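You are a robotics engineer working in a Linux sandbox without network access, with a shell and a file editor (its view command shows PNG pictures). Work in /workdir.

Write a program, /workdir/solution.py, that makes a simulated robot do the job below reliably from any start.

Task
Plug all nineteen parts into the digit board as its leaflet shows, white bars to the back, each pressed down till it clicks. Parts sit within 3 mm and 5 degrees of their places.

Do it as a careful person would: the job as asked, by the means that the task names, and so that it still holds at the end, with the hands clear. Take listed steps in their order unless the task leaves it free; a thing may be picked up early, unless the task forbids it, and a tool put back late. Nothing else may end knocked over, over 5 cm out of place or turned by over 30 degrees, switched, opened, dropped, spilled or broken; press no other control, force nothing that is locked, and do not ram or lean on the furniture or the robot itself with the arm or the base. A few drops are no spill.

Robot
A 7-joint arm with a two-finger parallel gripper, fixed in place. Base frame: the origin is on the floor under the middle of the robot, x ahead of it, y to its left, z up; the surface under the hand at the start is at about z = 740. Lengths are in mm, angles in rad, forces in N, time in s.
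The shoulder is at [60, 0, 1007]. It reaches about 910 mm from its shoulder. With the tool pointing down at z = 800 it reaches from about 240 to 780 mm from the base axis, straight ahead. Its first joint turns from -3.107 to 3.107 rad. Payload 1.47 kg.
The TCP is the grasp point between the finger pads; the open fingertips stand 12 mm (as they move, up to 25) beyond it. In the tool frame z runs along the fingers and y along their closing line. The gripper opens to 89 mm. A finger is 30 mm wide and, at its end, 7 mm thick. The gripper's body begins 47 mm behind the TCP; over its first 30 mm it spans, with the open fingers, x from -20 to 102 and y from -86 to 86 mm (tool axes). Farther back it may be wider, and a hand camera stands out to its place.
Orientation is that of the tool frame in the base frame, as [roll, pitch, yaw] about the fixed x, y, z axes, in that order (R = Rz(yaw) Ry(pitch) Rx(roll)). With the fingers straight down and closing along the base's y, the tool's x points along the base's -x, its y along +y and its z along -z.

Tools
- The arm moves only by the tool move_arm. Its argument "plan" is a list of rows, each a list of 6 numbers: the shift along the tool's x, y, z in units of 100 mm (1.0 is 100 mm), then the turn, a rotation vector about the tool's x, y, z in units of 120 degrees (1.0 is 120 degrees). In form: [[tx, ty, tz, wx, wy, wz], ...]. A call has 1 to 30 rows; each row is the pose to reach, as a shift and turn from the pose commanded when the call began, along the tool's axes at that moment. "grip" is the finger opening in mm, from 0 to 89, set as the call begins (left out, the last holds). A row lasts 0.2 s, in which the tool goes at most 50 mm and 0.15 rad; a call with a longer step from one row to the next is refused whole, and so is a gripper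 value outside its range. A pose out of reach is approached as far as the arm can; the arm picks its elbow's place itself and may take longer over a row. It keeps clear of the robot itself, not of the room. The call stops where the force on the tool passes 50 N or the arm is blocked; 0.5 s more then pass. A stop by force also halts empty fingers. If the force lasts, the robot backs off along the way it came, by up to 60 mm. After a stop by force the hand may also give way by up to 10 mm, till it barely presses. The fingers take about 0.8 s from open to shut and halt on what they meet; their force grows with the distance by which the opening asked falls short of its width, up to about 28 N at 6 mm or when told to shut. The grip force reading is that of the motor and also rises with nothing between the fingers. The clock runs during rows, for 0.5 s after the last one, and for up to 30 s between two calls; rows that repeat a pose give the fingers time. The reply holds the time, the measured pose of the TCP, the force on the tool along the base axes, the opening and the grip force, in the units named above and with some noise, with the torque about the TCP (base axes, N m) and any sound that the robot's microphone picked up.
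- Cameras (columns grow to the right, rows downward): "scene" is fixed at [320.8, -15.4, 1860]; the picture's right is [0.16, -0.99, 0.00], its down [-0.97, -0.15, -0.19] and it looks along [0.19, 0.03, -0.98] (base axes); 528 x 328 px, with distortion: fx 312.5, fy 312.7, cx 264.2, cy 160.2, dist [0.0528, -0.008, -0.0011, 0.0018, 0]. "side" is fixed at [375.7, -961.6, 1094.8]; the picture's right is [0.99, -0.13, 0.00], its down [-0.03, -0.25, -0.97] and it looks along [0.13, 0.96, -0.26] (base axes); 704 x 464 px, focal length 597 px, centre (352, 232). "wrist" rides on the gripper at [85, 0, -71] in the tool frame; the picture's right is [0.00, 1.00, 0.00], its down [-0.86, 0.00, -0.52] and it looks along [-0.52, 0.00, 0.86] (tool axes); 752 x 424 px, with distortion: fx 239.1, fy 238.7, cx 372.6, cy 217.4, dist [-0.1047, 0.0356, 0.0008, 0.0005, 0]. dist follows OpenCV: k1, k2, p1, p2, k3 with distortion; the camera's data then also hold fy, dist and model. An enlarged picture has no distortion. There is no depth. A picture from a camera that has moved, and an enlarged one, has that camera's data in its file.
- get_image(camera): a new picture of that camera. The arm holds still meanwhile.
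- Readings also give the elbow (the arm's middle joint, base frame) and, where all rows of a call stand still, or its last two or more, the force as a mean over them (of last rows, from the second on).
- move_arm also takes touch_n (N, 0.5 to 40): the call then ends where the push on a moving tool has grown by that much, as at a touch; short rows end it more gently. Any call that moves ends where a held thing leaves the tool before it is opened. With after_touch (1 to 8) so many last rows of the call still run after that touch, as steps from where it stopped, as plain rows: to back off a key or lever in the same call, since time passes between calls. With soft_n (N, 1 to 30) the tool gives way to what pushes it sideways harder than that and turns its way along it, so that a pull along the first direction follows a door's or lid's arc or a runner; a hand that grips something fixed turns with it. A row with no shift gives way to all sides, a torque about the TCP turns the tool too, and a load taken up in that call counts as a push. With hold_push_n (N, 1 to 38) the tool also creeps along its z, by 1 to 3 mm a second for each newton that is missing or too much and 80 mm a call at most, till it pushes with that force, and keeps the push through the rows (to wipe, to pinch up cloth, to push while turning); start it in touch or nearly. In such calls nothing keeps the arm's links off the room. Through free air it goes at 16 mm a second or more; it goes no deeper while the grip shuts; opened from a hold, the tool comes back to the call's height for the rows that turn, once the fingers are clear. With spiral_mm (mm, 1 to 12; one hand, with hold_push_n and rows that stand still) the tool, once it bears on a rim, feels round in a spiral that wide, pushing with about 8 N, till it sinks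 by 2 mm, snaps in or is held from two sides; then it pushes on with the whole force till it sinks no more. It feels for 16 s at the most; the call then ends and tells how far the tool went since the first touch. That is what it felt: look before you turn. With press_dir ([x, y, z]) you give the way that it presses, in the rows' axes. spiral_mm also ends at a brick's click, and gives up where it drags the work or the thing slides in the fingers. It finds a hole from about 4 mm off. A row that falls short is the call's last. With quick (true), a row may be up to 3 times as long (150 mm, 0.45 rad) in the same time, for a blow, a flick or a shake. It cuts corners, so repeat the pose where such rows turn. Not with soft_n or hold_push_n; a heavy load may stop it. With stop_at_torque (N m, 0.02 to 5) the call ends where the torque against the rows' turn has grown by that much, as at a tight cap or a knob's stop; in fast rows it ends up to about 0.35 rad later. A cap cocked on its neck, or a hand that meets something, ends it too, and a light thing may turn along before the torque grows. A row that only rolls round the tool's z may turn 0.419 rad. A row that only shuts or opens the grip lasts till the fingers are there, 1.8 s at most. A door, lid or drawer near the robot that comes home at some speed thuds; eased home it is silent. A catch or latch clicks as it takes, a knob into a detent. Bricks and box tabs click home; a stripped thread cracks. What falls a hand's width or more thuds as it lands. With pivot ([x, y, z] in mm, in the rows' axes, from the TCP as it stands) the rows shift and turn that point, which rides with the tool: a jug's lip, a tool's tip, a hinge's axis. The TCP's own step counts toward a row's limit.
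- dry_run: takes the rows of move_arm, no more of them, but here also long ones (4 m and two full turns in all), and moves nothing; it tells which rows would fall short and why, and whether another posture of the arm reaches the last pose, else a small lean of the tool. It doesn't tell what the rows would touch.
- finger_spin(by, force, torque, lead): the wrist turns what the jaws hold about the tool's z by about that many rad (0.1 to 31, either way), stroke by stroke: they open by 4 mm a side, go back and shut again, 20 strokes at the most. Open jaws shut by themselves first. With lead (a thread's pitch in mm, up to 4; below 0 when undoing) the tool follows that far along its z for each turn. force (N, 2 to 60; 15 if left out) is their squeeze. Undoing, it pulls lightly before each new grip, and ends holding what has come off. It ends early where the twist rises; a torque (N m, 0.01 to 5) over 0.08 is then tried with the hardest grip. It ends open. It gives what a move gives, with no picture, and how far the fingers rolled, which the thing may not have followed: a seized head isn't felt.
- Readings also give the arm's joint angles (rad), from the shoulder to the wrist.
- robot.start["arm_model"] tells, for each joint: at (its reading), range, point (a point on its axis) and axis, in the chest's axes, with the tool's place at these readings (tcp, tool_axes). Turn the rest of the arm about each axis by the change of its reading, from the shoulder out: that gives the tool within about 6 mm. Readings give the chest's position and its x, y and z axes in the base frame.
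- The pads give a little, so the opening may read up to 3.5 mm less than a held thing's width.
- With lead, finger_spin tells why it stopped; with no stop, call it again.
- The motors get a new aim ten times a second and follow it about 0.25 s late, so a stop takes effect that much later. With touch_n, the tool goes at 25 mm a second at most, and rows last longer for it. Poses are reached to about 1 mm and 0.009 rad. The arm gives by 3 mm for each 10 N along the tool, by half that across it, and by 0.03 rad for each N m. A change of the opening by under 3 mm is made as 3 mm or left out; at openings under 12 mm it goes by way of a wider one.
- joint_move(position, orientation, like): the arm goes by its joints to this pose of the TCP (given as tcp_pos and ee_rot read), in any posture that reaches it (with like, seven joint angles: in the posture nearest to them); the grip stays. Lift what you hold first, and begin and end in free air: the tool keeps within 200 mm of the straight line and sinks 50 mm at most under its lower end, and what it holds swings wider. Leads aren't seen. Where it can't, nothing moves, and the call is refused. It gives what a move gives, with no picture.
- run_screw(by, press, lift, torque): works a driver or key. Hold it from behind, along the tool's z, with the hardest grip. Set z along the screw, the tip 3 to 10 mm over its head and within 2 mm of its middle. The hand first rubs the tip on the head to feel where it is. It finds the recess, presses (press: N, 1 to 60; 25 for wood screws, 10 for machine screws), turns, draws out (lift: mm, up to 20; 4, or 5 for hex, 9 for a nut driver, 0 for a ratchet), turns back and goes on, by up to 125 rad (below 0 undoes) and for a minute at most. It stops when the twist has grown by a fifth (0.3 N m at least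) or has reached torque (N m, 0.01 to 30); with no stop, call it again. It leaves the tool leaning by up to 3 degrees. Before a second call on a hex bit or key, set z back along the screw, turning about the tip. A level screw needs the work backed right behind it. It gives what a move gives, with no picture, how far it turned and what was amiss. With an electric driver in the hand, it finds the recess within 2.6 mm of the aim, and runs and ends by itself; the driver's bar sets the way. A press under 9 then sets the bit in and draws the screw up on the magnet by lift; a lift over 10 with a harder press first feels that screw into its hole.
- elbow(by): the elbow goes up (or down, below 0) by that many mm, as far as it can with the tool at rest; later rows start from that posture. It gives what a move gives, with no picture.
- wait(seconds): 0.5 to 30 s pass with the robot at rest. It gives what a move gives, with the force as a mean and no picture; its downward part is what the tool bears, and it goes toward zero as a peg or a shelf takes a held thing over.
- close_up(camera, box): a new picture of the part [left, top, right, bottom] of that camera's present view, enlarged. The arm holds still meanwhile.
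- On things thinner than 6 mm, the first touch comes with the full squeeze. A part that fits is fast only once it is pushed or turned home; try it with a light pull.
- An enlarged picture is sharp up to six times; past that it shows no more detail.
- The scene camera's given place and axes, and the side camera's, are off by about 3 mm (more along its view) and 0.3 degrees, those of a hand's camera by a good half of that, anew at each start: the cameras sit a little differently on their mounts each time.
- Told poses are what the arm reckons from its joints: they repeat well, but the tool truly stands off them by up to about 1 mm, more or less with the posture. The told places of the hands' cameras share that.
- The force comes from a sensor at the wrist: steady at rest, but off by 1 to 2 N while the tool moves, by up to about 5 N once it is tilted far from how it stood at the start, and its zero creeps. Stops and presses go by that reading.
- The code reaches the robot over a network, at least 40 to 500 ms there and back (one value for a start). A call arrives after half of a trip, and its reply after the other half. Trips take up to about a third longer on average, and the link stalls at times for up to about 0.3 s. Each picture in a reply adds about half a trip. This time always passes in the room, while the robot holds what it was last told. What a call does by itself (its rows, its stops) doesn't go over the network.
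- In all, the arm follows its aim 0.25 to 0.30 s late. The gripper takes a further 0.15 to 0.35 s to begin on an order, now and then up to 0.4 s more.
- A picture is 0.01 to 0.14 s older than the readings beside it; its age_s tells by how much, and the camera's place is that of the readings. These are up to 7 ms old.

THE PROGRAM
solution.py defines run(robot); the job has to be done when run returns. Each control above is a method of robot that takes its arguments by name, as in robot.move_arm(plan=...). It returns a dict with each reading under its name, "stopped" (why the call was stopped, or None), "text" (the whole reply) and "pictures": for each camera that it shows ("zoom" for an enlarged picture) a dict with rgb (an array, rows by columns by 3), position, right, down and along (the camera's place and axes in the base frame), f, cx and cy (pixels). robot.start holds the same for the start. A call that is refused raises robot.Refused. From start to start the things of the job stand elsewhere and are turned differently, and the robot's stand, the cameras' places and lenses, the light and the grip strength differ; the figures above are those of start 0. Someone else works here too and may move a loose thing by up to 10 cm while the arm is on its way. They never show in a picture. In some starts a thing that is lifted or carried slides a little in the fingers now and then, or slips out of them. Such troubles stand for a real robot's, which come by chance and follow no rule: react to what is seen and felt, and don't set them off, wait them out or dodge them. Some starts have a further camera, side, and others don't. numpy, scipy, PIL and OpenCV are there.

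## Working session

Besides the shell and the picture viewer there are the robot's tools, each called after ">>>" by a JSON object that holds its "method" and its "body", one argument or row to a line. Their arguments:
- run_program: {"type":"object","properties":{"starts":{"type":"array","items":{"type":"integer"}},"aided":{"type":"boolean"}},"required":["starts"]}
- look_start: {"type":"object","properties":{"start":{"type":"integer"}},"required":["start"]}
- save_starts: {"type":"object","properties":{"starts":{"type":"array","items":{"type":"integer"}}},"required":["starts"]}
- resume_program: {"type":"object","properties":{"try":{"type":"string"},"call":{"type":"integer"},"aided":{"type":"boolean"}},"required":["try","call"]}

Start 0 reads:
t: 0.0
tcp_pos: [369.4, -249.3, 1083.5]
ee_rot: [-3.141, 0.0, -3.14]
ft_force: [0.0, 0.0, 0.0]
ft_torque: [0.0, 0.0, 0.0]
width: 88.9
grip_force: 0.1
joint angles: [-0.651, -0.274, -0.024, 1.99, -0.007, 1.426, 2.468]
elbow: [36.0, 16.0, 1302.9]
chest position: [0.1, -0.0, 1007.0]
chest axes: [[1.0, 0.0004, 0.0], [-0.0004, 1.0, 0.0], [0.0, 0.0, 1.0]]
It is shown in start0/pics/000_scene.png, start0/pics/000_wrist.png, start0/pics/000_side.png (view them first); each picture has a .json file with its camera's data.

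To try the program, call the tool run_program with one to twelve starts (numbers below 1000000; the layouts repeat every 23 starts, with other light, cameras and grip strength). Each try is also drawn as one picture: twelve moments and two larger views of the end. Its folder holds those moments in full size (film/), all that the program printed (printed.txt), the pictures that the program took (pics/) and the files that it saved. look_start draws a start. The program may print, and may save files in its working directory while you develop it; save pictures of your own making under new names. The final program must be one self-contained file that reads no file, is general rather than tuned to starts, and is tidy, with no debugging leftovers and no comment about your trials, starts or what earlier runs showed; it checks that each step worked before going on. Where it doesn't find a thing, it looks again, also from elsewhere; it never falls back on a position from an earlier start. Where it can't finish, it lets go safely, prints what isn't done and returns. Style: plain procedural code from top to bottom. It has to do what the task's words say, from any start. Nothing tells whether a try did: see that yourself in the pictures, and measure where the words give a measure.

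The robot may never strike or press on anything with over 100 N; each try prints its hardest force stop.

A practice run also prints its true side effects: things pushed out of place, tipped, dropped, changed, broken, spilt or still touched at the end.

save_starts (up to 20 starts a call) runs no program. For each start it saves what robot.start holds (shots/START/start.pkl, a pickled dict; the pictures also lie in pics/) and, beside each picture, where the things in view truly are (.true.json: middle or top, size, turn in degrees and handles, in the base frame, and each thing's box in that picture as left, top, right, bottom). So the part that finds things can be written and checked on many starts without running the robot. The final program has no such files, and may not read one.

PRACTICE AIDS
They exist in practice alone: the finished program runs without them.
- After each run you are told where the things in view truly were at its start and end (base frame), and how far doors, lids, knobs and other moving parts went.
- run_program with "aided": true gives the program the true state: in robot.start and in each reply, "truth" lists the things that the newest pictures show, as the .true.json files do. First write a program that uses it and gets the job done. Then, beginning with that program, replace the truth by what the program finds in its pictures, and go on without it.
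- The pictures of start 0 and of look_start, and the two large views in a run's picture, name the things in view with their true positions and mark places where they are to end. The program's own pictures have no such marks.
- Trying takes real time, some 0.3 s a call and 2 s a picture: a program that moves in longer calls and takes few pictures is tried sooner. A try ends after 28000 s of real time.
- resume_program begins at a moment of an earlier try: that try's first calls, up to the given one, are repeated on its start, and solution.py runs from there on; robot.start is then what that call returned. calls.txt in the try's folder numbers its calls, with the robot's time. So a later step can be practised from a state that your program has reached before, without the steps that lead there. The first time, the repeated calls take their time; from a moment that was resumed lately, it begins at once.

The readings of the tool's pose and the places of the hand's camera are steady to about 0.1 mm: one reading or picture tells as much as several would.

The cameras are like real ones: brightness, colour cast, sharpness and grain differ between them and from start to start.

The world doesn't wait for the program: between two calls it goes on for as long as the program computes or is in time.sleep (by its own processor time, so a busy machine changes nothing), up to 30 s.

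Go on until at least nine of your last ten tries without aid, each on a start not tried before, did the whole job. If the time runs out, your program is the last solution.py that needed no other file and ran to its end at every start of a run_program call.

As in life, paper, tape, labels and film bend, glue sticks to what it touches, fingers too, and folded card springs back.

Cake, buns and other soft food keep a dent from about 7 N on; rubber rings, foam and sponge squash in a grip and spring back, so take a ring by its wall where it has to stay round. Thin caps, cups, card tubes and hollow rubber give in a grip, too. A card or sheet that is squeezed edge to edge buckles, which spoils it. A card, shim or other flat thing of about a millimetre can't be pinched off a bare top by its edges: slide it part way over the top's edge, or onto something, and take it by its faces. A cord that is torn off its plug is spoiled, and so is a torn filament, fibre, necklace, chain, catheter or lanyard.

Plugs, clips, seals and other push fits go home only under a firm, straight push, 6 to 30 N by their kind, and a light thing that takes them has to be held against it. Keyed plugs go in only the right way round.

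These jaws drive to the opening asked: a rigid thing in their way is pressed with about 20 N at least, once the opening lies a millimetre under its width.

```bash
cd /workdir; ls -laR . | head -50; cat start0/pics/*.json; nproc; free -g; python3 -c "import cv2, scipy, numpy; print(cv2.__version__, scipy.__version__, numpy.__version__)"
```

```text
.:
total 16
drwxr-xr-x  4 agent agent 4096 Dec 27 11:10 .
drwxr-xr-x 22 root  root  4096 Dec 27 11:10 ..
drwxr-xr-x  2 agent agent 4096 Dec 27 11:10 pics
drwxr-xr-x  3 agent agent 4096 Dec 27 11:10 start0

./pics:
total 8
drwxr-xr-x 2 agent agent 4096 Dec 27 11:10 .
drwxr-xr-x 4 agent agent 4096 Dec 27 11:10 ..

./start0:
total 12
drwxr-xr-x 3 agent agent 4096 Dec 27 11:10 .
drwxr-xr-x 4 agent agent 4096 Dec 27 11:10 ..
drwxr-xr-x 2 agent agent 4096 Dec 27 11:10 pics

./start0/pics:
total 1240
drwxr-xr-x 2 agent agent   4096 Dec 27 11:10 .
drwxr-xr-x 3 agent agent   4096 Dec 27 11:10 ..
-rw-r--r-- 1 agent agent    272 Jan  1  1970 000_scene.json
-rw-r--r-- 1 agent agent 307323 Jan  1  1970 000_scene.png
-rw-r--r-- 1 agent agent    195 Jan  1  1970 000_side.json
-rw-r--r-- 1 agent agent 493438 Jan  1  1970 000_side.png
-rw-r--r-- 1 agent agent    269 Jan  1  1970 000_wrist.json
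-rw-r--r-- 1 agent agent 439313 Jan  1  1970 000_wrist.png
{"position": [320.8, -15.4, 1860.0], "right": [0.1567, -0.9877, 0.0], "down": [-0.97, -0.1539, -0.1881], "along": [0.1858, 0.0295, -0.9822], "f": 312.5, "cx": 264.2, "cy": 160.2, "fy": 312.7, "dist": [0.0528, -0.008, -0.0011, 0.0018, 0], "model": "radial", "age_s": 0.049}{"position": [375.7, -961.6, 1094.8], "right": [0.9913, -0.1314, 0.0], "down": [-0.0336, -0.2538, -0.9667], "along": [0.127, 0.9583, -0.256], "f": 597.2, "cx": 352.0, "cy": 232.0, "age_s": 0.057}{"position": [283.7, -251.1, 1154.3], "right": [-0.0004, 1.0, 0.0007], "down": [0.857, 0.0001, 0.5153], "along": [0.5153, 0.0008, -0.857], "f": 239.1, "cx": 372.6, "cy": 217.4, "fy": 238.7, "dist": [-0.1047, 0.0356, 0.0008, 0.0005, 0], "model": "radial", "age_s": 0.03}2
               total        used        free      shared  buff/cache   available
Mem:               3           0           3           0           0           3
Swap:              0           0           0
4.12.0 1.16.1 2.3.5
```

View /workdir/start0/pics/000_scene.png

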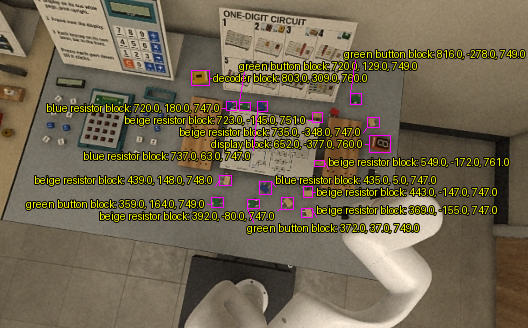

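View /workdir/start0/pics/000_wrist.png

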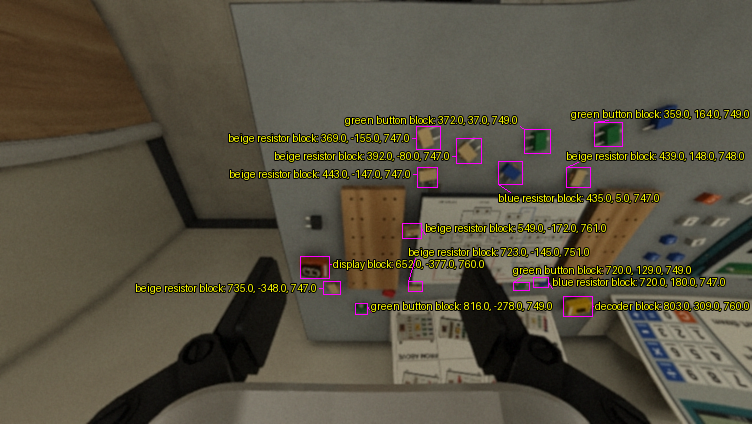

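View /workdir/start0/pics/000_side.png

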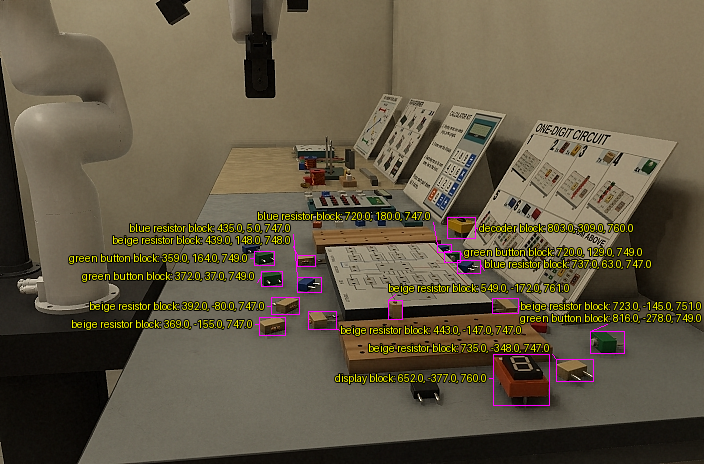

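>>> {"method": "save_starts", "body": {
  "starts": [0,1,2,3,4,5,6,7,8,9,10,11]
}}

```text
shots/0: start.pkl, pics/000_scene.true.json, pics/000_wrist.true.json, pics/000_side.true.json
shots/1: start.pkl, pics/000_scene.true.json, pics/000_wrist.true.json, pics/000_side.true.json
shots/2: start.pkl, pics/000_scene.true.json, pics/000_wrist.true.json, pics/000_side.true.json
shots/3: start.pkl, pics/000_scene.true.json, pics/000_wrist.true.json, pics/000_side.true.json
shots/4: start.pkl, pics/000_scene.true.json, pics/000_wrist.true.json, pics/000_side.true.json
shots/5: start.pkl, pics/000_scene.true.json, pics/000_wrist.true.json, pics/000_side.true.json
shots/6: start.pkl, pics/000_scene.true.json, pics/000_wrist.true.json, pics/000_side.true.json
shots/7: start.pkl, pics/000_scene.true.json, pics/000_wrist.true.json, pics/000_side.true.json
shots/8: start.pkl, pics/000_scene.true.json, pics/000_wrist.true.json, pics/000_side.true.json
shots/9: start.pkl, pics/000_scene.true.json, pics/000_wrist.true.json, pics/000_side.true.json
shots/10: start.pkl, pics/000_scene.true.json, pics/000_wrist.true.json, pics/000_side.true.json
shots/11: start.pkl, pics/000_scene.true.json, pics/000_wrist.true.json, pics/000_side.true.json
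```

>>> {"method": "look_start", "body": {
  "start": 1
}}

```text
t: 0.0
tcp_pos: [408.0, 123.9, 1026.5]
ee_rot: [-3.141, -0.002, -3.141]
ft_force: [0.0, 0.0, 0.0]
ft_torque: [0.0, 0.0, 0.0]
width: 88.8
grip_force: 0.1
joint angles: [1.244, -0.525, -0.733, 2.22, -0.351, 1.344, -2.475]
elbow: [57.0, -119.1, 1279.8]
chest position: [0.0, 0.1, 1007.0]
chest axes: [[1.0, 0.0004, 0.0], [-0.0004, 1.0, 0.0], [0.0, 0.0, 1.0]]
pictures: runs/002_start1/pics/000_scene.png, runs/002_start1/pics/000_wrist.png, runs/002_start1/pics/000_side.png
```

```bash
cd /workdir; ls -R shots/0 runs; python3 -c "
import json
d=json.load(open('shots/0/pics/000_scene.true.json'))
print(type(d))
for t in (d if isinstance(d,list) else d.items()): print(t)
import pickle
s=pickle.load(open('shots/0/start.pkl','rb'))
for k,v in s.items():
    if k!='pictures': print(k,v)
"
```

```text
runs:
002_start1

runs/002_start1:
pics

runs/002_start1/pics:
000_scene.json
000_scene.png
000_side.json
000_side.png
000_wrist.json
000_wrist.png

shots/0:
pics
start.pkl

shots/0/pics:
000_scene.json
000_scene.png
000_scene.true.json
000_side.json
000_side.png
000_side.true.json
000_wrist.json
000_wrist.png
000_wrist.true.json
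<class 'dict'>
('time_s', 0.0)
('things', [{'name': 'decoder block', 'centre': [803.0, 309.0, 760.0], 'size': [42.0, 58.0, 41.0], 'yaw': -164.0, 'tilt': 0, 'foot_top_z': [740.0, 781.0], 'box': [191, 70, 209, 85]}, {'name': 'display block', 'centre': [652.0, -377.0, 760.0], 'size': [44.0, 62.0, 41.0], 'yaw': -4.0, 'tilt': 0, 'foot_top_z': [740.0, 781.0], 'box': [369, 135, 390, 152]}, {'name': 'beige resistor block', 'centre': [439.0, 148.0, 748.0], 'size': [32.0, 14.0, 38.0], 'yaw': -7.0, 'tilt': 90, 'foot_top_z': [740.0, 757.0], 'box': [219, 175, 231, 185]}, {'name': 'beige resistor block', 'centre': [392.0, -80.0, 747.0], 'size': [32.0, 14.0, 38.0], 'yaw': 48.0, 'tilt': 90, 'foot_top_z': [740.0, 754.0], 'box': [281, 197, 293, 209]}, {'name': 'beige resistor block', 'centre': [443.0, -147.0, 747.0], 'size': [32.0, 14.0, 38.0], 'yaw': -79.0, 'tilt': 90, 'foot_top_z': [740.0, 754.0], 'box': [303, 186, 312, 197]}, {'name': 'beige resistor block', 'centre': [735.0, -348.0, 747.0], 'size': [32.0, 14.0, 38.0], 'yaw': -162.0, 'tilt': 90, 'foot_top_z': [740.0, 754.0], 'box': [367, 117, 379, 127]}, {'name': 'beige resistor block', 'centre': [723.0, -145.0, 751.0], 'size': [32.0, 14.0, 38.0], 'yaw': 100.0, 'tilt': 96, 'foot_top_z': [740.0, 762.0], 'box': [312, 112, 322, 122]}, {'name': 'beige resistor block', 'centre': [549.0, -172.0, 761.0], 'size': [32.0, 14.0, 38.0], 'yaw': -90.0, 'tilt': 15, 'foot_top_z': [739.0, 783.0], 'box': [314, 160, 324, 166]}, {'name': 'beige resistor block', 'centre': [369.0, -155.0, 747.0], 'size': [32.0, 14.0, 38.0], 'yaw': 25.0, 'tilt': 90, 'foot_top_z': [740.0, 754.0], 'box': [301, 208, 312, 217]}, {'name': 'green button block', 'centre': [372.0, 37.0, 749.0], 'size': [32.0, 18.0, 40.0], 'yaw': -165.0, 'tilt': 90, 'foot_top_z': [740.0, 758.0], 'box':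 [247, 199, 259, 208]}, {'name': 'blue resistor block', 'centre': [435.0, 5.0, 747.0], 'size': [32.0, 14.0, 38.0], 'yaw': -120.0, 'tilt': 90, 'foot_top_z': [740.0, 754.0], 'box': [259, 181, 271, 194]}, {'name': 'green button block', 'centre': [720.0, 129.0, 749.0], 'size': [32.0, 18.0, 40.0], 'yaw': 6.0, 'tilt': 90, 'foot_top_z': [740.0, 758.0], 'box': [239, 102, 250, 110]}, {'name': 'blue resistor block', 'centre': [720.0, 180.0, 747.0], 'size': [32.0, 14.0, 38.0], 'yaw': -160.0, 'tilt': 90, 'foot_top_z': [740.0, 754.0], 'box': [226, 101, 236, 110]}, {'name': 'green button block', 'centre': [359.0, 164.0, 749.0], 'size': [32.0, 18.0, 40.0], 'yaw': -152.0, 'tilt': 90, 'foot_top_z': [740.0, 758.0], 'box': [211, 197, 223, 207]}, {'name': 'blue resistor block', 'centre': [737.0, 63.0, 747.0], 'size': [32.0, 14.0, 38.0], 'yaw': -132.0, 'tilt': 90, 'foot_top_z': [740.0, 754.0], 'box': [257, 101, 267, 111]}, {'name': 'green button block', 'centre': [816.0, -278.0, 749.0], 'size': [32.0, 18.0, 40.0], 'yaw': -91.0, 'tilt': 90, 'foot_top_z': [740.0, 758.0], 'box': [350, 93, 361, 104]}])
stopped None
text t: 0.0
tcp_pos: [369.4, -249.3, 1083.5]
ee_rot: [-3.141, 0.0, -3.14]
ft_force: [0.0, 0.0, 0.0]
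ft_torque: [0.0, 0.0, 0.0]
width: 88.9
grip_force: 0.1
joint angles: [-0.651, -0.274, -0.024, 1.99, -0.007, 1.426, 2.468]
elbow: [36.0, 16.0, 1302.9]
chest position: [0.1, -0.0, 1007.0]
chest axes: [[1.0, 0.0004, 0.0], [-0.0004, 1.0, 0.0], [0.0, 0.0, 1.0]]
t 0.0
tcp_pos [369.4, -249.3, 1083.5]
ee_rot [-3.141, 0.0, -3.14]
ft_force [0.0, 0.0, 0.0]
ft_torque [0.0, 0.0, 0.0]
width 88.9
grip_force 0.1
joint angles [-0.651, -0.274, -0.024, 1.99, -0.007, 1.426, 2.468]
elbow [36.0, 16.0, 1302.9]
chest position [0.1, -0.0, 1007.0]
chest axes [[1.0, 0.0004, 0.0], [-0.0004, 1.0, 0.0], [0.0, 0.0, 1.0]]
arm_model {'at': [-0.65083, -0.27349, -0.02374, 1.9895, -0.00646, 1.42628, 2.46807], 'range': [[-3.05433, 3.05433], [-2.02458, 2.05949], [-3.05433, 3.05433], [-0.05236, 3.15905], [-3.05433, 3.05433], [-1.65806, 3.10669], [-3.05433, 3.05433]], 'point': [[60.0, 0.0, 0.0], [60.0, 0.0, 0.0], [-3.0, 48.0, 282.1], [36.5, 16.3, 296.3], [310.0, -202.2, 323.4], [310.0, -202.2, 323.4], [369.4, -249.5, 226.3]], 'axis': [[0.0, 0.0, 1.0], [0.6058, 0.7956, 0.0], [-0.2149, 0.1637, 0.9628], [0.6239, 0.7815, 0.0064], [0.7738, -0.6166, -0.1448], [0.6232, 0.7821, 0.0001], [-0.0006, 0.0006, -1.0]], 'slides': [False, False, False, False, False, False, False], 'tcp': [369.3, -249.5, 76.5], 'tool_axes': [[-1.0, -0.0006, 0.0006], [-0.0006, 1.0, 0.0006], [-0.0006, 0.0006, -1.0]]}
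```

View /workdir/runs/002_start1/pics/000_side.png

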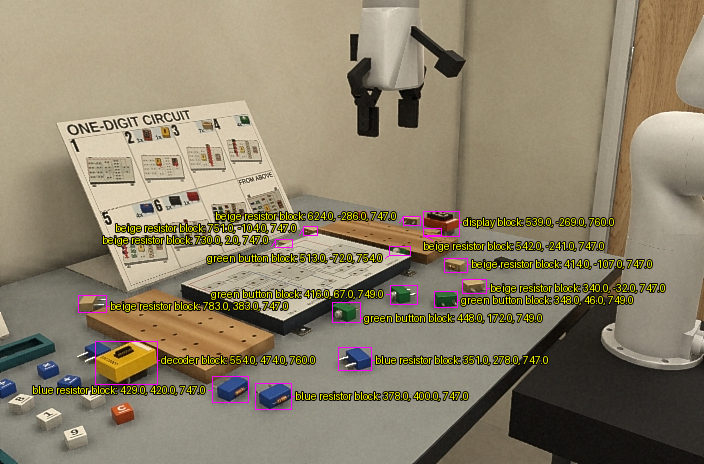

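View /workdir/shots/0/pics/000_wrist.png

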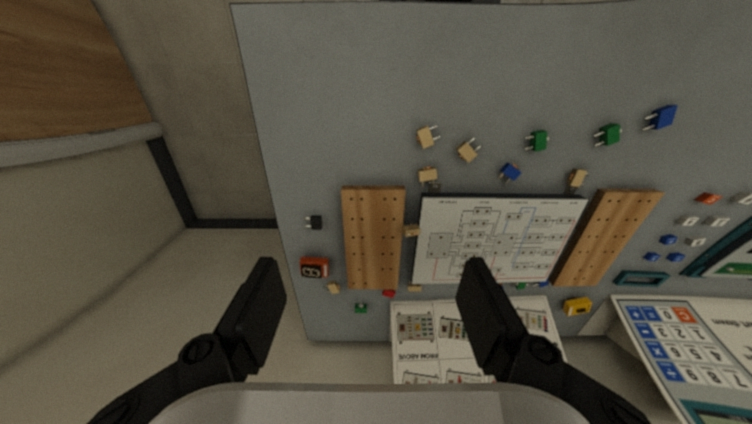

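```bash
cd /workdir; python3 -c "
import json,glob
for s in range(12):
    seen={}
    for c in ['scene','wrist','side']:
        d=json.load(open(f'shots/{s}/pics/000_{c}.true.json'))
        for t in d['things']:
            seen[(t['name'],tuple(t['centre']))]=t
    print('START',s,len(seen), [k for k in d if k!='things'])
    for k,t in sorted(seen.items()):
        print('  ',t['name'],t['centre'],t['size'],t['yaw'],t['tilt'],t['foot_top_z'], {a:b for a,b in t.items() if a not in ('name','centre','size','yaw','tilt','foot_top_z','box')} or '')
" | head -120
```

```text
START 0 16 ['time_s']
   beige resistor block [369.0, -155.0, 747.0] [32.0, 14.0, 38.0] 25.0 90 [740.0, 754.0] 
   beige resistor block [392.0, -80.0, 747.0] [32.0, 14.0, 38.0] 48.0 90 [740.0, 754.0] 
   beige resistor block [439.0, 148.0, 748.0] [32.0, 14.0, 38.0] -7.0 90 [740.0, 757.0] 
   beige resistor block [443.0, -147.0, 747.0] [32.0, 14.0, 38.0] -79.0 90 [740.0, 754.0] 
   beige resistor block [549.0, -172.0, 761.0] [32.0, 14.0, 38.0] -90.0 15 [739.0, 783.0] 
   beige resistor block [723.0, -145.0, 751.0] [32.0, 14.0, 38.0] 100.0 96 [740.0, 762.0] 
   beige resistor block [735.0, -348.0, 747.0] [32.0, 14.0, 38.0] -162.0 90 [740.0, 754.0] 
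   blue resistor block [435.0, 5.0, 747.0] [32.0, 14.0, 38.0] -120.0 90 [740.0, 754.0] 
   blue resistor block [720.0, 180.0, 747.0] [32.0, 14.0, 38.0] -160.0 90 [740.0, 754.0] 
   blue resistor block [737.0, 63.0, 747.0] [32.0, 14.0, 38.0] -132.0 90 [740.0, 754.0] 
   decoder block [803.0, 309.0, 760.0] [42.0, 58.0, 41.0] -164.0 0 [740.0, 781.0] 
   display block [652.0, -377.0, 760.0] [44.0, 62.0, 41.0] -4.0 0 [740.0, 781.0] 
   green button block [359.0, 164.0, 749.0] [32.0, 18.0, 40.0] -152.0 90 [740.0, 758.0] 
   green button block [372.0, 37.0, 749.0] [32.0, 18.0, 40.0] -165.0 90 [740.0, 758.0] 
   green button block [720.0, 129.0, 749.0] [32.0, 18.0, 40.0] 6.0 90 [740.0, 758.0] 
   green button block [816.0, -278.0, 749.0] [32.0, 18.0, 40.0] -91.0 90 [740.0, 758.0] 
START 1 16 ['time_s']
   beige resistor block [340.0, -32.0, 747.0] [32.0, 14.0, 38.0] 56.0 90 [740.0, 754.0] 
   beige resistor block [414.0, -107.0, 747.0] [32.0, 14.0, 38.0] 179.0 90 [740.0, 754.0] 
   beige resistor block [542.0, -241.0, 747.0] [32.0, 14.0, 38.0] 3.0 90 [740.0, 754.0] 
   beige resistor block [624.0, -286.0, 747.0] [32.0, 14.0, 38.0] 16.0 90 [740.0, 754.0] 
   beige resistor block [730.0, 2.0, 747.0] [32.0, 14.0, 38.0] -2.0 90 [740.0, 754.0] 
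   beige resistor block [751.0, -104.0, 747.0] [32.0, 14.0, 38.0] 175.0 90 [740.0, 754.0] 
   beige resistor block [783.0, 383.0, 747.0] [32.0, 14.0, 38.0] 135.0 90 [740.0, 754.0] 
   blue resistor block [351.0, 278.0, 747.0] [32.0, 14.0, 38.0] -23.0 90 [740.0, 754.0] 
   blue resistor block [378.0, 400.0, 747.0] [32.0, 14.0, 38.0] -97.0 90 [740.0, 754.0] 
   blue resistor block [429.0, 420.0, 747.0] [32.0, 14.0, 38.0] 93.0 90 [740.0, 754.0] 
   decoder block [554.0, 474.0, 760.0] [42.0, 58.0, 41.0] -179.0 0 [740.0, 781.0] 
   display block [539.0, -269.0, 760.0] [44.0, 62.0, 41.0] 84.0 0 [740.0, 781.0] 
   green button block [348.0, 46.0, 749.0] [32.0, 18.0, 40.0] 47.0 90 [740.0, 758.0] 
   green button block [416.0, 67.0, 749.0] [32.0, 18.0, 40.0] 151.0 90 [740.0, 758.0] 
   green button block [448.0, 172.0, 749.0] [32.0, 18.0, 40.0] 175.0 90 [740.0, 758.0] 
   green button block [513.0, -72.0, 754.0] [32.0, 18.0, 40.0] 0.0 48 [734.0, 774.0] 
START 2 16 ['time_s']
   beige resistor block [309.0, -289.0, 747.0] [32.0, 14.0, 38.0] -74.0 90 [740.0, 754.0] 
   beige resistor block [368.0, -49.0, 747.0] [32.0, 14.0, 38.0] 49.0 90 [740.0, 754.0] 
   beige resistor block [374.0, -130.0, 747.0] [32.0, 14.0, 38.0] 8.0 90 [740.0, 754.0] 
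   beige resistor block [377.0, -373.0, 747.0] [32.0, 14.0, 38.0] 126.0 90 [740.0, 754.0] 
   beige resistor block [720.0, -255.0, 747.0] [32.0, 14.0, 38.0] -9.0 90 [740.0, 754.0] 
   beige resistor block [737.0, -59.0, 747.0] [32.0, 14.0, 38.0] -2.0 90 [740.0, 754.0] 
   beige resistor block [805.0, -366.0, 747.0] [32.0, 14.0, 38.0] -29.0 90 [740.0, 754.0] 
   blue resistor block [400.0, 17.0, 747.0] [32.0, 14.0, 38.0] 78.0 90 [740.0, 754.0] 
   blue resistor block [415.0, 169.0, 747.0] [32.0, 14.0, 38.0] -115.0 90 [740.0, 754.0] 
   blue resistor block [723.0, 72.0, 747.0] [32.0, 14.0, 38.0] 179.0 91 [740.0, 754.0] 
   decoder block [760.0, 178.0, 763.0] [42.0, 58.0, 41.0] -81.0 7 [739.0, 788.0] 
   display block [682.0, -466.0, 760.0] [44.0, 62.0, 41.0] 53.0 0 [740.0, 781.0] 
   green button block [333.0, 69.0, 749.0] [32.0, 18.0, 40.0] -6.0 90 [740.0, 758.0] 
   green button block [356.0, 235.0, 749.0] [32.0, 18.0, 40.0] 54.0 90 [740.0, 758.0] 
   green button block [389.0, 98.0, 749.0] [32.0, 18.0, 40.0] 81.0 90 [740.0, 758.0] 
   green button block [599.0, -443.0, 749.0] [32.0, 18.0, 40.0] 8.0 90 [740.0, 758.0] 
START 3 16 ['time_s']
   beige resistor block [313.0, -313.0, 747.0] [32.0, 14.0, 38.0] 115.0 90 [740.0, 754.0] 
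   beige resistor block [360.0, -168.0, 747.0] [32.0, 14.0, 38.0] 60.0 90 [740.0, 754.0] 
   beige resistor block [435.0, 268.0, 747.0] [32.0, 14.0, 38.0] -85.0 90 [740.0, 754.0] 
   beige resistor block [436.0, -420.0, 747.0] [32.0, 14.0, 38.0] 1.0 90 [740.0, 754.0] 
   beige resistor block [439.0, -209.0, 747.0] [32.0, 14.0, 38.0] -2.0 90 [740.0, 754.0] 
   beige resistor block [647.0, -464.0, 747.0] [32.0, 14.0, 38.0] -163.0 90 [740.0, 754.0] 
   beige resistor block [765.0, -417.0, 747.0] [32.0, 14.0, 38.0] 179.0 90 [740.0, 754.0] 
   blue resistor block [410.0, 90.0, 747.0] [32.0, 14.0, 38.0] -57.0 90 [740.0, 754.0] 
   blue resistor block [658.0, 272.0, 747.0] [32.0, 14.0, 38.0] -25.0 90 [740.0, 754.0] 
   blue resistor block [735.0, -122.0, 747.0] [32.0, 14.0, 38.0] 38.0 90 [740.0, 754.0] 
   decoder block [680.0, 167.0, 766.0] [42.0, 58.0, 41.0] -90.0 0 [746.0, 787.0] 
   display block [442.0, -488.0, 760.0] [44.0, 62.0, 41.0] 72.0 0 [740.0, 781.0] 
   green button block [382.0, -4.0, 749.0] [32.0, 18.0, 40.0] -179.0 90 [740.0, 758.0] 
   green button block [417.0, -128.0, 749.0] [32.0, 18.0, 40.0] -171.0 90 [740.0, 758.0] 
   green button block [743.0, 72.0, 749.0] [32.0, 18.0, 40.0] -13.0 90 [740.0, 758.0] 
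   green button block [758.0, 164.0, 749.0] [32.0, 18.0, 40.0] 94.0 90 [740.0, 758.0] 
START 4 16 ['time_s']
   beige resistor block [339.0, -54.0, 747.0] [32.0, 14.0, 38.0] 83.0 90 [740.0, 754.0] 
   beige resistor block [413.0, -18.0, 747.0] [32.0, 14.0, 38.0] 53.0 90 [740.0, 754.0] 
   beige resistor block [421.0, 170.0, 747.0] [32.0, 14.0, 38.0] -152.0 90 [740.0, 754.0] 
   beige resistor block [426.0, -101.0, 747.0] [32.0, 14.0, 38.0] 132.0 90 [740.0, 754.0] 
   beige resistor block [531.0, 393.0, 761.0] [32.0, 14.0, 38.0] -89.0 15 [739.0, 783.0] 
   beige resistor block [756.0, 2.0, 747.0] [32.0, 14.0, 38.0] -62.0 90 [740.0, 754.0] 
   beige resistor block [816.0, -28.0, 747.0] [32.0, 14.0, 38.0] 111.0 90 [740.0, 754.0] 
   blue resistor block [307.0, 358.0, 747.0] [32.0, 14.0, 38.0] -13.0 90 [740.0, 754.0] 
   blue resistor block [390.0, 412.0, 747.0] [32.0, 14.0, 38.0] -109.0 90 [740.0, 754.0] 
   blue resistor block [414.0, 329.0, 747.0] [32.0, 14.0, 38.0] 140.0 90 [740.0, 754.0] 
   decoder block [306.0, 470.0, 760.0] [42.0, 58.0, 41.0] 68.0 0 [740.0, 781.0] 
   display block [569.0, -154.0, 760.0] [44.0, 62.0, 41.0] 58.0 0 [740.0, 781.0] 
   green button block [354.0, 56.0, 749.0] [32.0, 18.0, 40.0] 81.0 90 [740.0, 758.0] 
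   green button block [395.0, 259.0, 749.0] [32.0, 18.0, 40.0] 117.0 90 [740.0, 758.0] 
   green button block [520.0, 575.0, 749.0] [32.0, 18.0, 40.0] -65.0 90 [740.0, 758.0] 
   green button block [729.0, 220.0, 749.0] [32.0, 18.0, 40.0] 21.0 90 [740.0, 758.0] 
START 5 16 ['time_s']
   beige resistor block [312.0, -496.0, 747.0] [32.0, 14.0, 38.0] -154.0 90 [740.0, 754.0] 
   beige resistor block [361.0, -167.0, 747.0] [32.0, 14.0, 38.0] 91.0 90 [740.0, 754.0] 
   beige resistor block [420.0, -247.0, 747.0] [32.0, 14.0, 38.0] -72.0 90 [740.0, 754.0] 
   beige resistor block [426.0, -55.0, 747.0] [32.0, 14.0, 38.0] 17.0 90 [740.0, 754.0] 
   beige resistor block [703.0, -322.0, 747.0] [32.0, 14.0, 38.0] -88.0 90 [740.0, 754.0] 
   beige resistor block [742.0, -276.0, 748.0] [32.0, 14.0, 38.0] -138.0 87 [739.0, 758.0] 
   beige resistor block [757.0, -373.0, 747.0] [32.0, 14.0, 38.0] 106.0 90 [740.0, 754.0] 
   blue resistor block [514.0, 228.0, 747.0] [32.0, 14.0, 38.0] -89.0 90 [740.0, 754.0] 
   blue resistor block [567.0, 42.0, 753.0] [32.0, 14.0, 38.0] 180.0 54 [734.0, 772.0] 
   blue resistor block [625.0, 220.0, 747.0] [32.0, 14.0, 38.0] 24.0 90 [740.0, 754.0] 
   decoder block [427.0, 197.0, 760.0] [42.0, 58.0, 41.0] 14.0 0 [740.0, 781.0] 
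   display block [721.0, -517.0, 760.0] [44.0, 62.0, 41.0] 55.0 0 [740.0, 781.0] 
   green button block [384.0, 86.0, 749.0] [32.0, 18.0, 40.0] 13.0 90 [740.0, 758.0] 
   green button block [734.0, -47.0, 749.0] [32.0, 18.0, 40.0] 144.0 90 [740.0, 758.0] 
   green button block [743.0, 17.0, 749.0] [32.0, 18.0, 40.0] -58.0 90 [740.0, 758.0] 
   green button block [818.0, -398.0, 749.0] [32.0, 18.0, 40.0] 176.0 90 [740.0, 758.0] 
START 6 16 ['time_s']
   beige resistor block [339.0, 327.0, 747.0] [32.0, 14.0, 38.0] -69.0 90 [740.0, 754.0] 
   beige resistor block [351.0, 49.0, 747.0] [32.0, 14.0, 38.0] -128.0 90 [740.0, 754.0] 
   beige resistor block [371.0, -264.0, 747.0] [32.0, 14.0, 38.0] -128.0 90 [740.0, 754.0] 
   beige resistor block [470.0, -273.0, 747.0] [32.0, 14.0, 38.0] -115.0 90 [740.0, 754.0] 
   beige resistor block [541.0, -261.0, 747.0] [32.0, 14.0, 38.0] 19.0 90 [740.0, 754.0] 
   beige resistor block [621.0, -273.0, 747.0] [32.0, 14.0, 38.0] -113.0 90 [740.0, 754.0] 
   beige resistor block [822.0, -210.0, 747.0] [32.0, 14.0, 38.0] -124.0 90 [740.0, 754.0] 
   blue resistor block [480.0, 466.0, 747.0] [32.0, 14.0, 38.0] 78.0 90 [740.0, 754.0] 
   blue resistor block [579.0, 453.0, 747.0] [32.0, 14.0, 38.0] 138.0 90 [740.0, 754.0] 
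   blue resistor block [591.0, 494.0, 747.0] [32.0, 14.0, 38.0] 16.0 90 [740.0, 754.0] 
   decoder block [408.0, 174.0, 760.0] [42.0, 58.0, 41.0] -144.0 0 [740.0, 781.0] 
   display block [751.0, -273.0, 760.0] [44.0, 62.0, 41.0] -2.0 0 [740.0, 781.0] 
   green button block [399.0, 305.0, 749.0] [32.0, 18.0, 40.0] -163.0 90 [740.0, 758.0] 
   green button block [486.0, 293.0, 754.0] [32.0, 18.0, 40.0] 0.0 48 [734.0, 774.0] 
   green button block [730.0, 23.0, 749.0] [32.0, 18.0, 40.0] -61.0 90 [740.0, 758.0] 
   green button block [799.0, 395.0, 749.0] [32.0, 18.0, 40.0] -32.0 90 [740.0, 758.0] 
START 7 16 ['time_s']
```

>>> {"method": "save_starts", "body": {
  "starts": [12,13,14,15,16,17,18,19,20,21,22]
}}

```text
shots/12: start.pkl, pics/000_scene.true.json, pics/000_wrist.true.json, pics/000_side.true.json
shots/13: start.pkl, pics/000_scene.true.json, pics/000_wrist.true.json, pics/000_side.true.json
shots/14: start.pkl, pics/000_scene.true.json, pics/000_wrist.true.json, pics/000_side.true.json
shots/15: start.pkl, pics/000_scene.true.json, pics/000_wrist.true.json, pics/000_side.true.json
shots/16: start.pkl, pics/000_scene.true.json, pics/000_wrist.true.json, pics/000_side.true.json
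shots/17: start.pkl, pics/000_scene.true.json, pics/000_wrist.true.json, pics/000_side.true.json
shots/18: start.pkl, pics/000_scene.true.json, pics/000_wrist.true.json, pics/000_side.true.json
shots/19: start.pkl, pics/000_scene.true.json, pics/000_wrist.true.json, pics/000_side.true.json
shots/20: start.pkl, pics/000_scene.true.json, pics/000_wrist.true.json, pics/000_side.true.json
shots/21: start.pkl, pics/000_scene.true.json, pics/000_wrist.true.json, pics/000_side.true.json
shots/22: start.pkl, pics/000_scene.true.json, pics/000_wrist.true.json, pics/000_side.true.json
```

```bash
mkdir -p /workdir/dev; cd /workdir; cat > solution.py <<'EOF'
import numpy as np, cv2, pickle
from scipy.spatial.transform import Rotation as Rot

def pose(r):
    return np.array(r['tcp_pos'],float), Rot.from_euler('xyz', r['ee_rot']).as_matrix()

def run(robot):
    r = robot.start
    p, R = pose(r)
    def go(p1, R1, **kw):
        nonlocal p, R
        d = R.T@(np.array(p1)-p); w = Rot.from_matrix(R.T@R1).as_rotvec()
        n = int(max(np.ceil(np.linalg.norm(d)/45), np.ceil(np.linalg.norm(w)/0.14), 1))
        rows = [list(d*(i+1)/n/100)+list(w*(i+1)/n/(2*np.pi/3)) for i in range(n)]
        r = robot.move_arm(plan=[[float(x) for x in q] for q in rows], **kw)
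        p, R = np.array(p1,float), R1
        print(r['text']); print([k for k in r], list(r.get('pictures',{})))
        return r
    D = np.diag([-1.,1,-1])
    robot.close_up(camera='scene', box=[210,0,370,100])
    robot.close_up(camera='scene', box=[210,100,370,200])
    robot.close_up(camera='side', box=[460,110,690,290])
    go([500,0,1000], D)
    r = robot.get_image(camera='wrist'); print(r['text'])
    # look at leaflet
    R1 = Rot.from_euler('y',-25,degrees=True).as_matrix()@D
    go([680,0,900], R1)
    robot.get_image(camera='wrist')
    R1 = Rot.from_euler('y',30,degrees=True).as_matrix()@D
    go([620,0,900], R1)
    robot.get_image(camera='wrist')
    r=robot.close_up(camera='wrist', box=[226,100,526,300]); print(r['text']); print({k:v for k,v in r['pictures']['zoom'].items() if k!='rgb'}, r['pictures']['zoom']['rgb'].shape)
EOF
```

```text
(no output)
```

>>> {"method": "run_program", "body": {
  "starts": [0]
}}

```text
start 0: the program ran to its end; ended at 12 s after 10 calls; force stops 0; side effects: none; picture: runs/004_start0/film.png
truly, at the start (base frame, mm): decoder block middle [803.0, 309.0, 760.0], turned -164.0 degrees; display block middle [652.0, -377.0, 760.0], turned -4.0 degrees; beige resistor block middle [439.0, 148.0, 748.0], turned -7.0 degrees; beige resistor block middle [392.0, -80.0, 747.0], turned 48.0 degrees; beige resistor block middle [443.0, -147.0, 747.0], turned -79.0 degrees; beige resistor block middle [735.0, -348.0, 747.0], turned -162.0 degrees; beige resistor block middle [723.0, -145.0, 751.0], turned 100.0 degrees; beige resistor block middle [549.0, -172.0, 761.0], turned -90.0 degrees; beige resistor block middle [369.0, -155.0, 747.0], turned 25.0 degrees; green button block middle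 [372.0, 37.0, 749.0], turned -165.0 degrees; blue resistor block middle [435.0, 5.0, 747.0], turned -120.0 degrees; green button block middle [720.0, 129.0, 749.0], turned 6.0 degrees; blue resistor block middle [720.0, 180.0, 747.0], turned -160.0 degrees; green button block middle [359.0, 164.0, 749.0], turned -152.0 degrees; blue resistor block middle [737.0, 63.0, 747.0], turned -132.0 degrees; green button block middle [816.0, -278.0, 749.0], turned -91.0 degrees
truly, at the end (base frame, mm): decoder block middle [803.0, 309.0, 760.0], turned -164.0 degrees; display block middle [652.0, -377.0, 760.0], turned -4.0 degrees; beige resistor block middle [439.0, 148.0, 748.0], turned -7.0 degrees; beige resistor block middle [392.0, -80.0, 747.0], turned 48.0 degrees; beige resistor block middle [443.0, -147.0, 747.0], turned -79.0 degrees; beige resistor block middle [735.0, -348.0, 747.0], turned -162.0 degrees; beige resistor block middle [723.0, -145.0, 751.0], turned 100.0 degrees; beige resistor block middle [549.0, -172.0, 761.0], turned -90.0 degrees; beige resistor block middle [369.0, -155.0, 747.0], turned 25.0 degrees; green button block middle [372.0, 37.0, 749.0], turned -165.0 degrees; blue resistor block middle [435.0, 5.0, 747.0], turned -120.0 degrees; green button block middle [720.0, 129.0, 749.0], turned 6.0 degrees; blue resistor block middle [720.0, 180.0, 747.0], turned -160.0 degrees; green button block middle [359.0, 164.0, 749.0], turned -152.0 degrees; blue resistor block middle [737.0, 63.0, 747.0], turned -132.0 degrees; green button block middle [816.0, -278.0, 749.0], turned -91.0 degrees
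t: 4.4
tcp_pos: [500.6, -1.1, 1000.0]
ee_rot: [-3.141, -0.002, 3.141]
ft_force: [0.3, -0.4, 0.7]
ft_torque: [0.06, 0.03, 0.0]
width: 88.9
grip_force: 0.2
joint angles: [-0.7, -0.148, 0.66, 2.072, 0.098, 1.19, 3.061]
elbow: [79.2, 25.9, 1303.0]
joints allow a turn about the tool's z of: [0.0, -6.109]
chest position: [0.1, -0.0, 1007.0]
chest axes: [[1.0, 0.0, 0.0], [0.0, 1.0, 0.0], [0.0, 0.0, 1.0]]
['stopped', 'text', 't', 'tcp_pos', 'ee_rot', 'ft_force', 'ft_torque', 'width', 'grip_force', 'joint angles', 'elbow', "joints allow a turn about the tool's z of", 'chest position', 'chest axes', 'pictures'] []
taken
t: 7.2
tcp_pos: [680.3, -1.0, 900.6]
ee_rot: [-3.14, 0.428, -3.14]
ft_force: [-0.9, 1.2, 1.4]
ft_torque: [-0.17, -0.06, -0.09]
width: 88.9
grip_force: 0.0
joint angles: [-2.307, -0.51, 2.238, 1.939, 0.752, 0.538, 2.632]
elbow: [206.0, 98.9, 1247.2]
joints allow a turn about the tool's z of: [0.524, -6.109]
chest position: [0.1, -0.0, 1007.0]
chest axes: [[1.0, 0.0, 0.0], [0.0, 1.0, 0.0], [0.0, 0.0, 1.0]]
['stopped', 'text', 't', 'tcp_pos', 'ee_rot', 'ft_force', 'ft_torque', 'width', 'grip_force', 'joint angles', 'elbow', "joints allow a turn about the tool's z of", 'chest position', 'chest axes', 'pictures'] []
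t: 10.4
tcp_pos: [620.6, -0.5, 900.9]
ee_rot: [-3.134, -0.52, 3.138]
ft_force: [-0.2, -1.4, -0.8]
ft_torque: [0.19, 0.05, -0.1]
width: 88.9
grip_force: 0.2
joint angles: [-2.803, -1.072, 2.269, 0.796, 0.602, 2.005, 2.876]
elbow: [331.0, 53.1, 1118.1]
joints allow a turn about the tool's z of: [0.175, -6.109]
chest position: [0.0, -0.0, 1007.0]
chest axes: [[1.0, 0.0, 0.0], [0.0, 1.0, 0.0], [0.0, 0.0, 1.0]]
['stopped', 'text', 't', 'tcp_pos', 'ee_rot', 'ft_force', 'ft_torque', 'width', 'grip_force', 'joint angles', 'elbow', "joints allow a turn about the tool's z of", 'chest position', 'chest axes', 'pictures'] []
1.99 times; it has an f, cx and cy of its own
{'position': array([ 580.7,   -1.9, 1004.1]), 'right': array([ 0.0013,  1.    , -0.0034]), 'down': array([ 0.9998, -0.0012,  0.0189]), 'along': array([ 0.0189, -0.0034, -0.9998]), 'f': 474.9, 'cx': 368.8, 'cy': 248.0, 'age_s': 0.017} (421, 752, 3)
```

```bash
cd /workdir; ls -R runs/004_start0; cat runs/004_start0/calls.txt
```

```text
runs/004_start0:
calls.txt
film
film.png
pics
printed.txt
solution.py

runs/004_start0/film:
00_0s.png
01_0s.png
02_0s.png
03_7s.png
04_7s.png
05_7s.png
06_7s.png
07_7s.png
08_7s.png
09_12s.png
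10_12s.png
11_12s.png

runs/004_start0/pics:
000_scene.json
000_scene.png
000_side.json
000_side.png
000_wrist.json
000_wrist.png
001_zoom.json
001_zoom.png
002_zoom.json
002_zoom.png
003_zoom.json
003_zoom.png
005_wrist.json
005_wrist.png
008_wrist.json
008_wrist.png
010_wrist.json
010_wrist.png
011_zoom.json
011_zoom.png
1 0.4 s close_up
2 1.0 s close_up
3 1.6 s close_up
4 4.4 s move_arm
5 4.9 s get_image
6 7.2 s move_arm
7 7.8 s get_image
8 10.4 s move_arm
9 10.8 s get_image
10 11.4 s close_up
```

View /workdir/runs/004_start0/film.png

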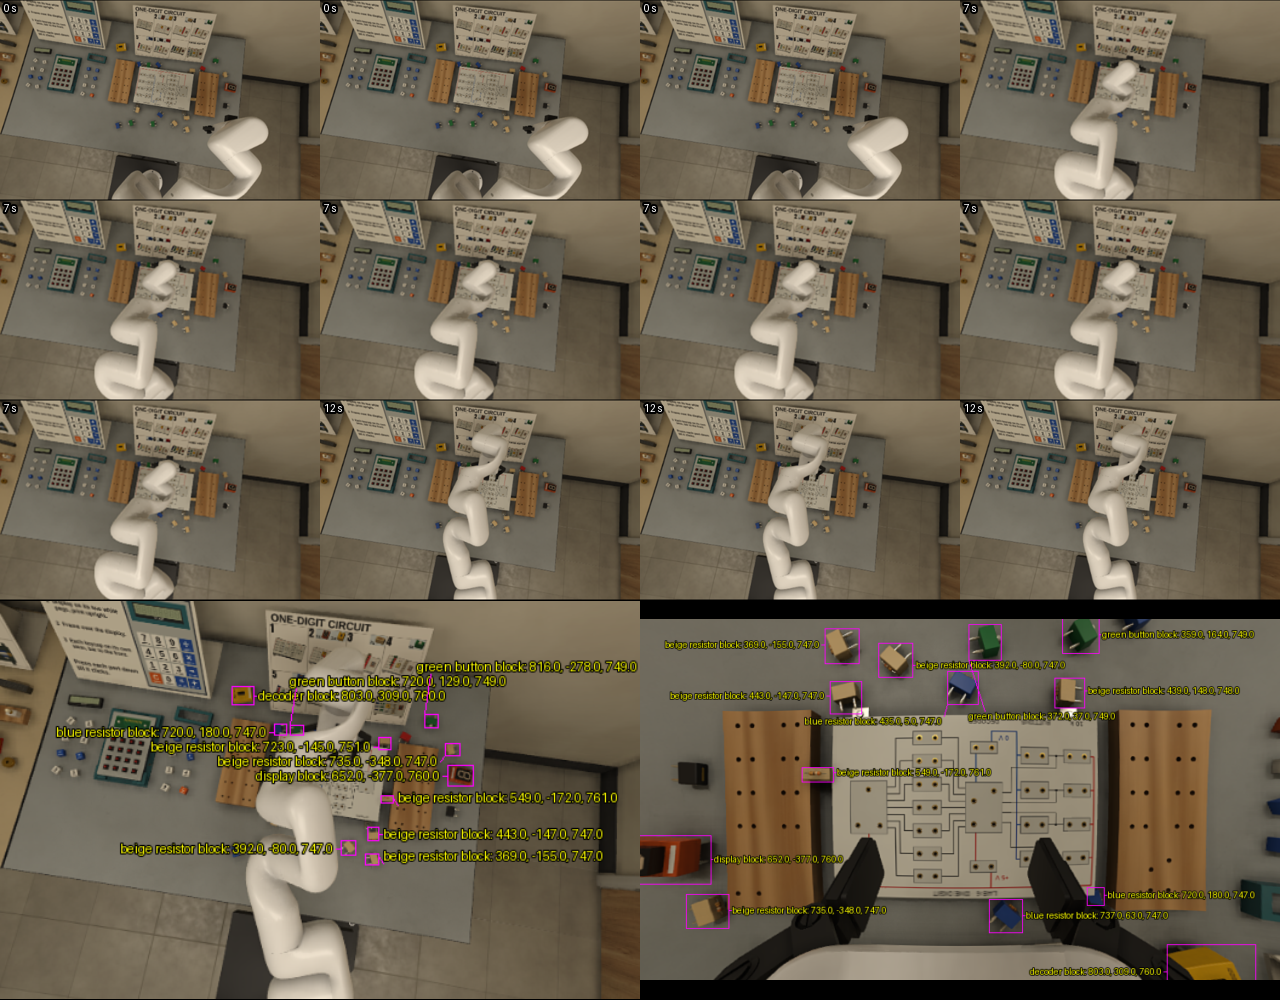

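View /workdir/runs/004_start0/pics/001_zoom.png

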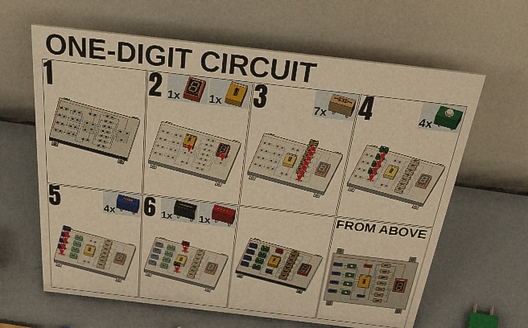

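View /workdir/runs/004_start0/pics/008_wrist.png

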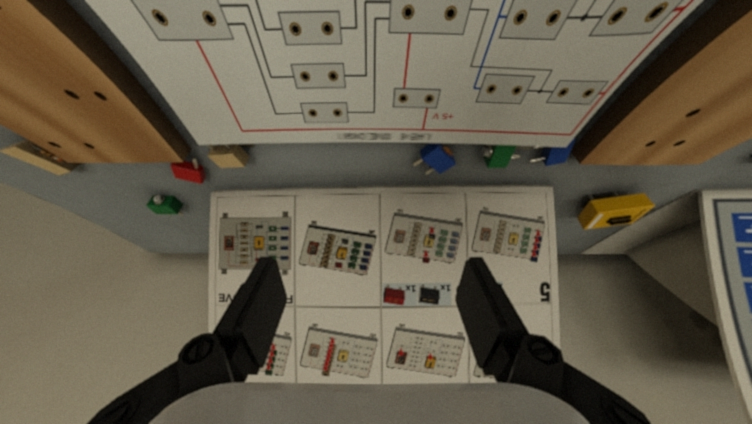

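View /workdir/runs/004_start0/pics/011_zoom.png

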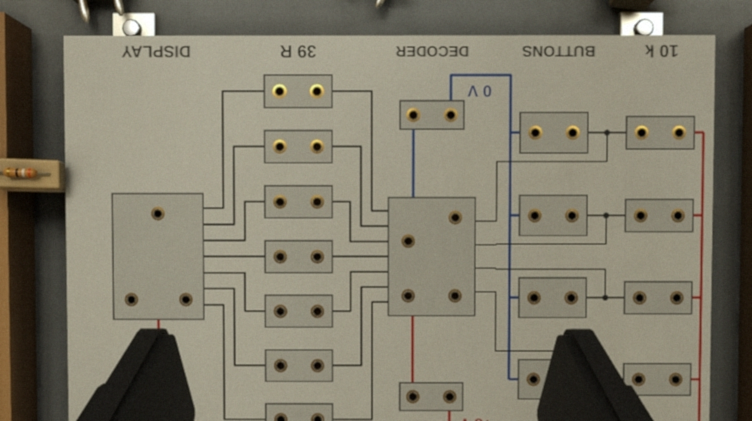

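View /workdir/runs/004_start0/pics/003_zoom.png

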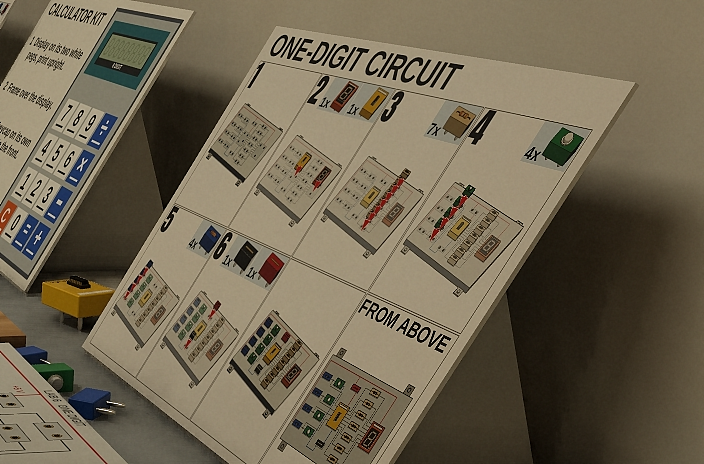

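```bash
cd /workdir; cat > solution.py <<'EOF'
import numpy as np, cv2, pickle
from scipy.spatial.transform import Rotation as Rot

def pose(r):
    return np.array(r['tcp_pos'],float), Rot.from_euler('xyz', r['ee_rot']).as_matrix()

def run(robot):
    r = robot.start
    p, R = pose(r)
    def go(p1, R1, **kw):
        nonlocal p, R
        d = R.T@(np.array(p1)-p); w = Rot.from_matrix(R.T@R1).as_rotvec()
        n = int(max(np.ceil(np.linalg.norm(d)/45), np.ceil(np.linalg.norm(w)/0.14), 1))
        rows = [list(d*(i+1)/n/100)+list(w*(i+1)/n/(2*np.pi/3)) for i in range(n)]
        r = robot.move_arm(plan=[[float(x) for x in q] for q in rows], **kw)
        p, R = np.array(p1,float), R1
        print(r['tcp_pos'], r['ee_rot'], r['joint angles'], r['stopped'])
        return r
    def zoom(P, half):
        c = robot.get_image(camera='wrist')['pictures']['wrist'] if P is not None else None
        return c
    D = np.diag([-1.,1,-1])
    def Ry(a): return Rot.from_euler('y',a,degrees=True).as_matrix()
    def Rz(a): return Rot.from_euler('z',a,degrees=True).as_matrix()
    go([500,0,1000], D)
    go([680,0,900], Ry(-25)@D)
    for b in ([205,185,385,305],[380,185,560,305],[280,290,480,390],[205,200,305,280],[380,200,480,310]):
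        robot.close_up(camera='wrist', box=b)
    go([700,0,960], Ry(-35)@D)
    robot.get_image(camera='wrist')
    for b in ([250,170,500,310],):
        robot.close_up(camera='wrist', box=b)
    # parts
    def look(P, h=110, yaw=0, tilt=20):
        Rr = Rz(yaw)@Ry(tilt)@D
        along = Rr@np.array([-0.515,0,0.857]); cam = np.array(P)-along*h
        go(cam-Rr@np.array([85,0,-71.])+[0,0,60], Rr)
        go(cam-Rr@np.array([85,0,-71.]), Rr)
        robot.close_up(camera='wrist', box=[286,150,466,270])
        go(cam-Rr@np.array([85,0,-71.])+[0,0,60], Rr)
    go([560,0,950], D)
    look([652,-377,760],170)
    look([530,-335,750],160)
    look([549,-172,760],170)
    look([400,-120,750],170)
    look([400,20,750],170)
    look([730,-190,750],170,tilt=0)
    look([803,309,760],170,tilt=0)
EOF
```

```text
(no output)
```

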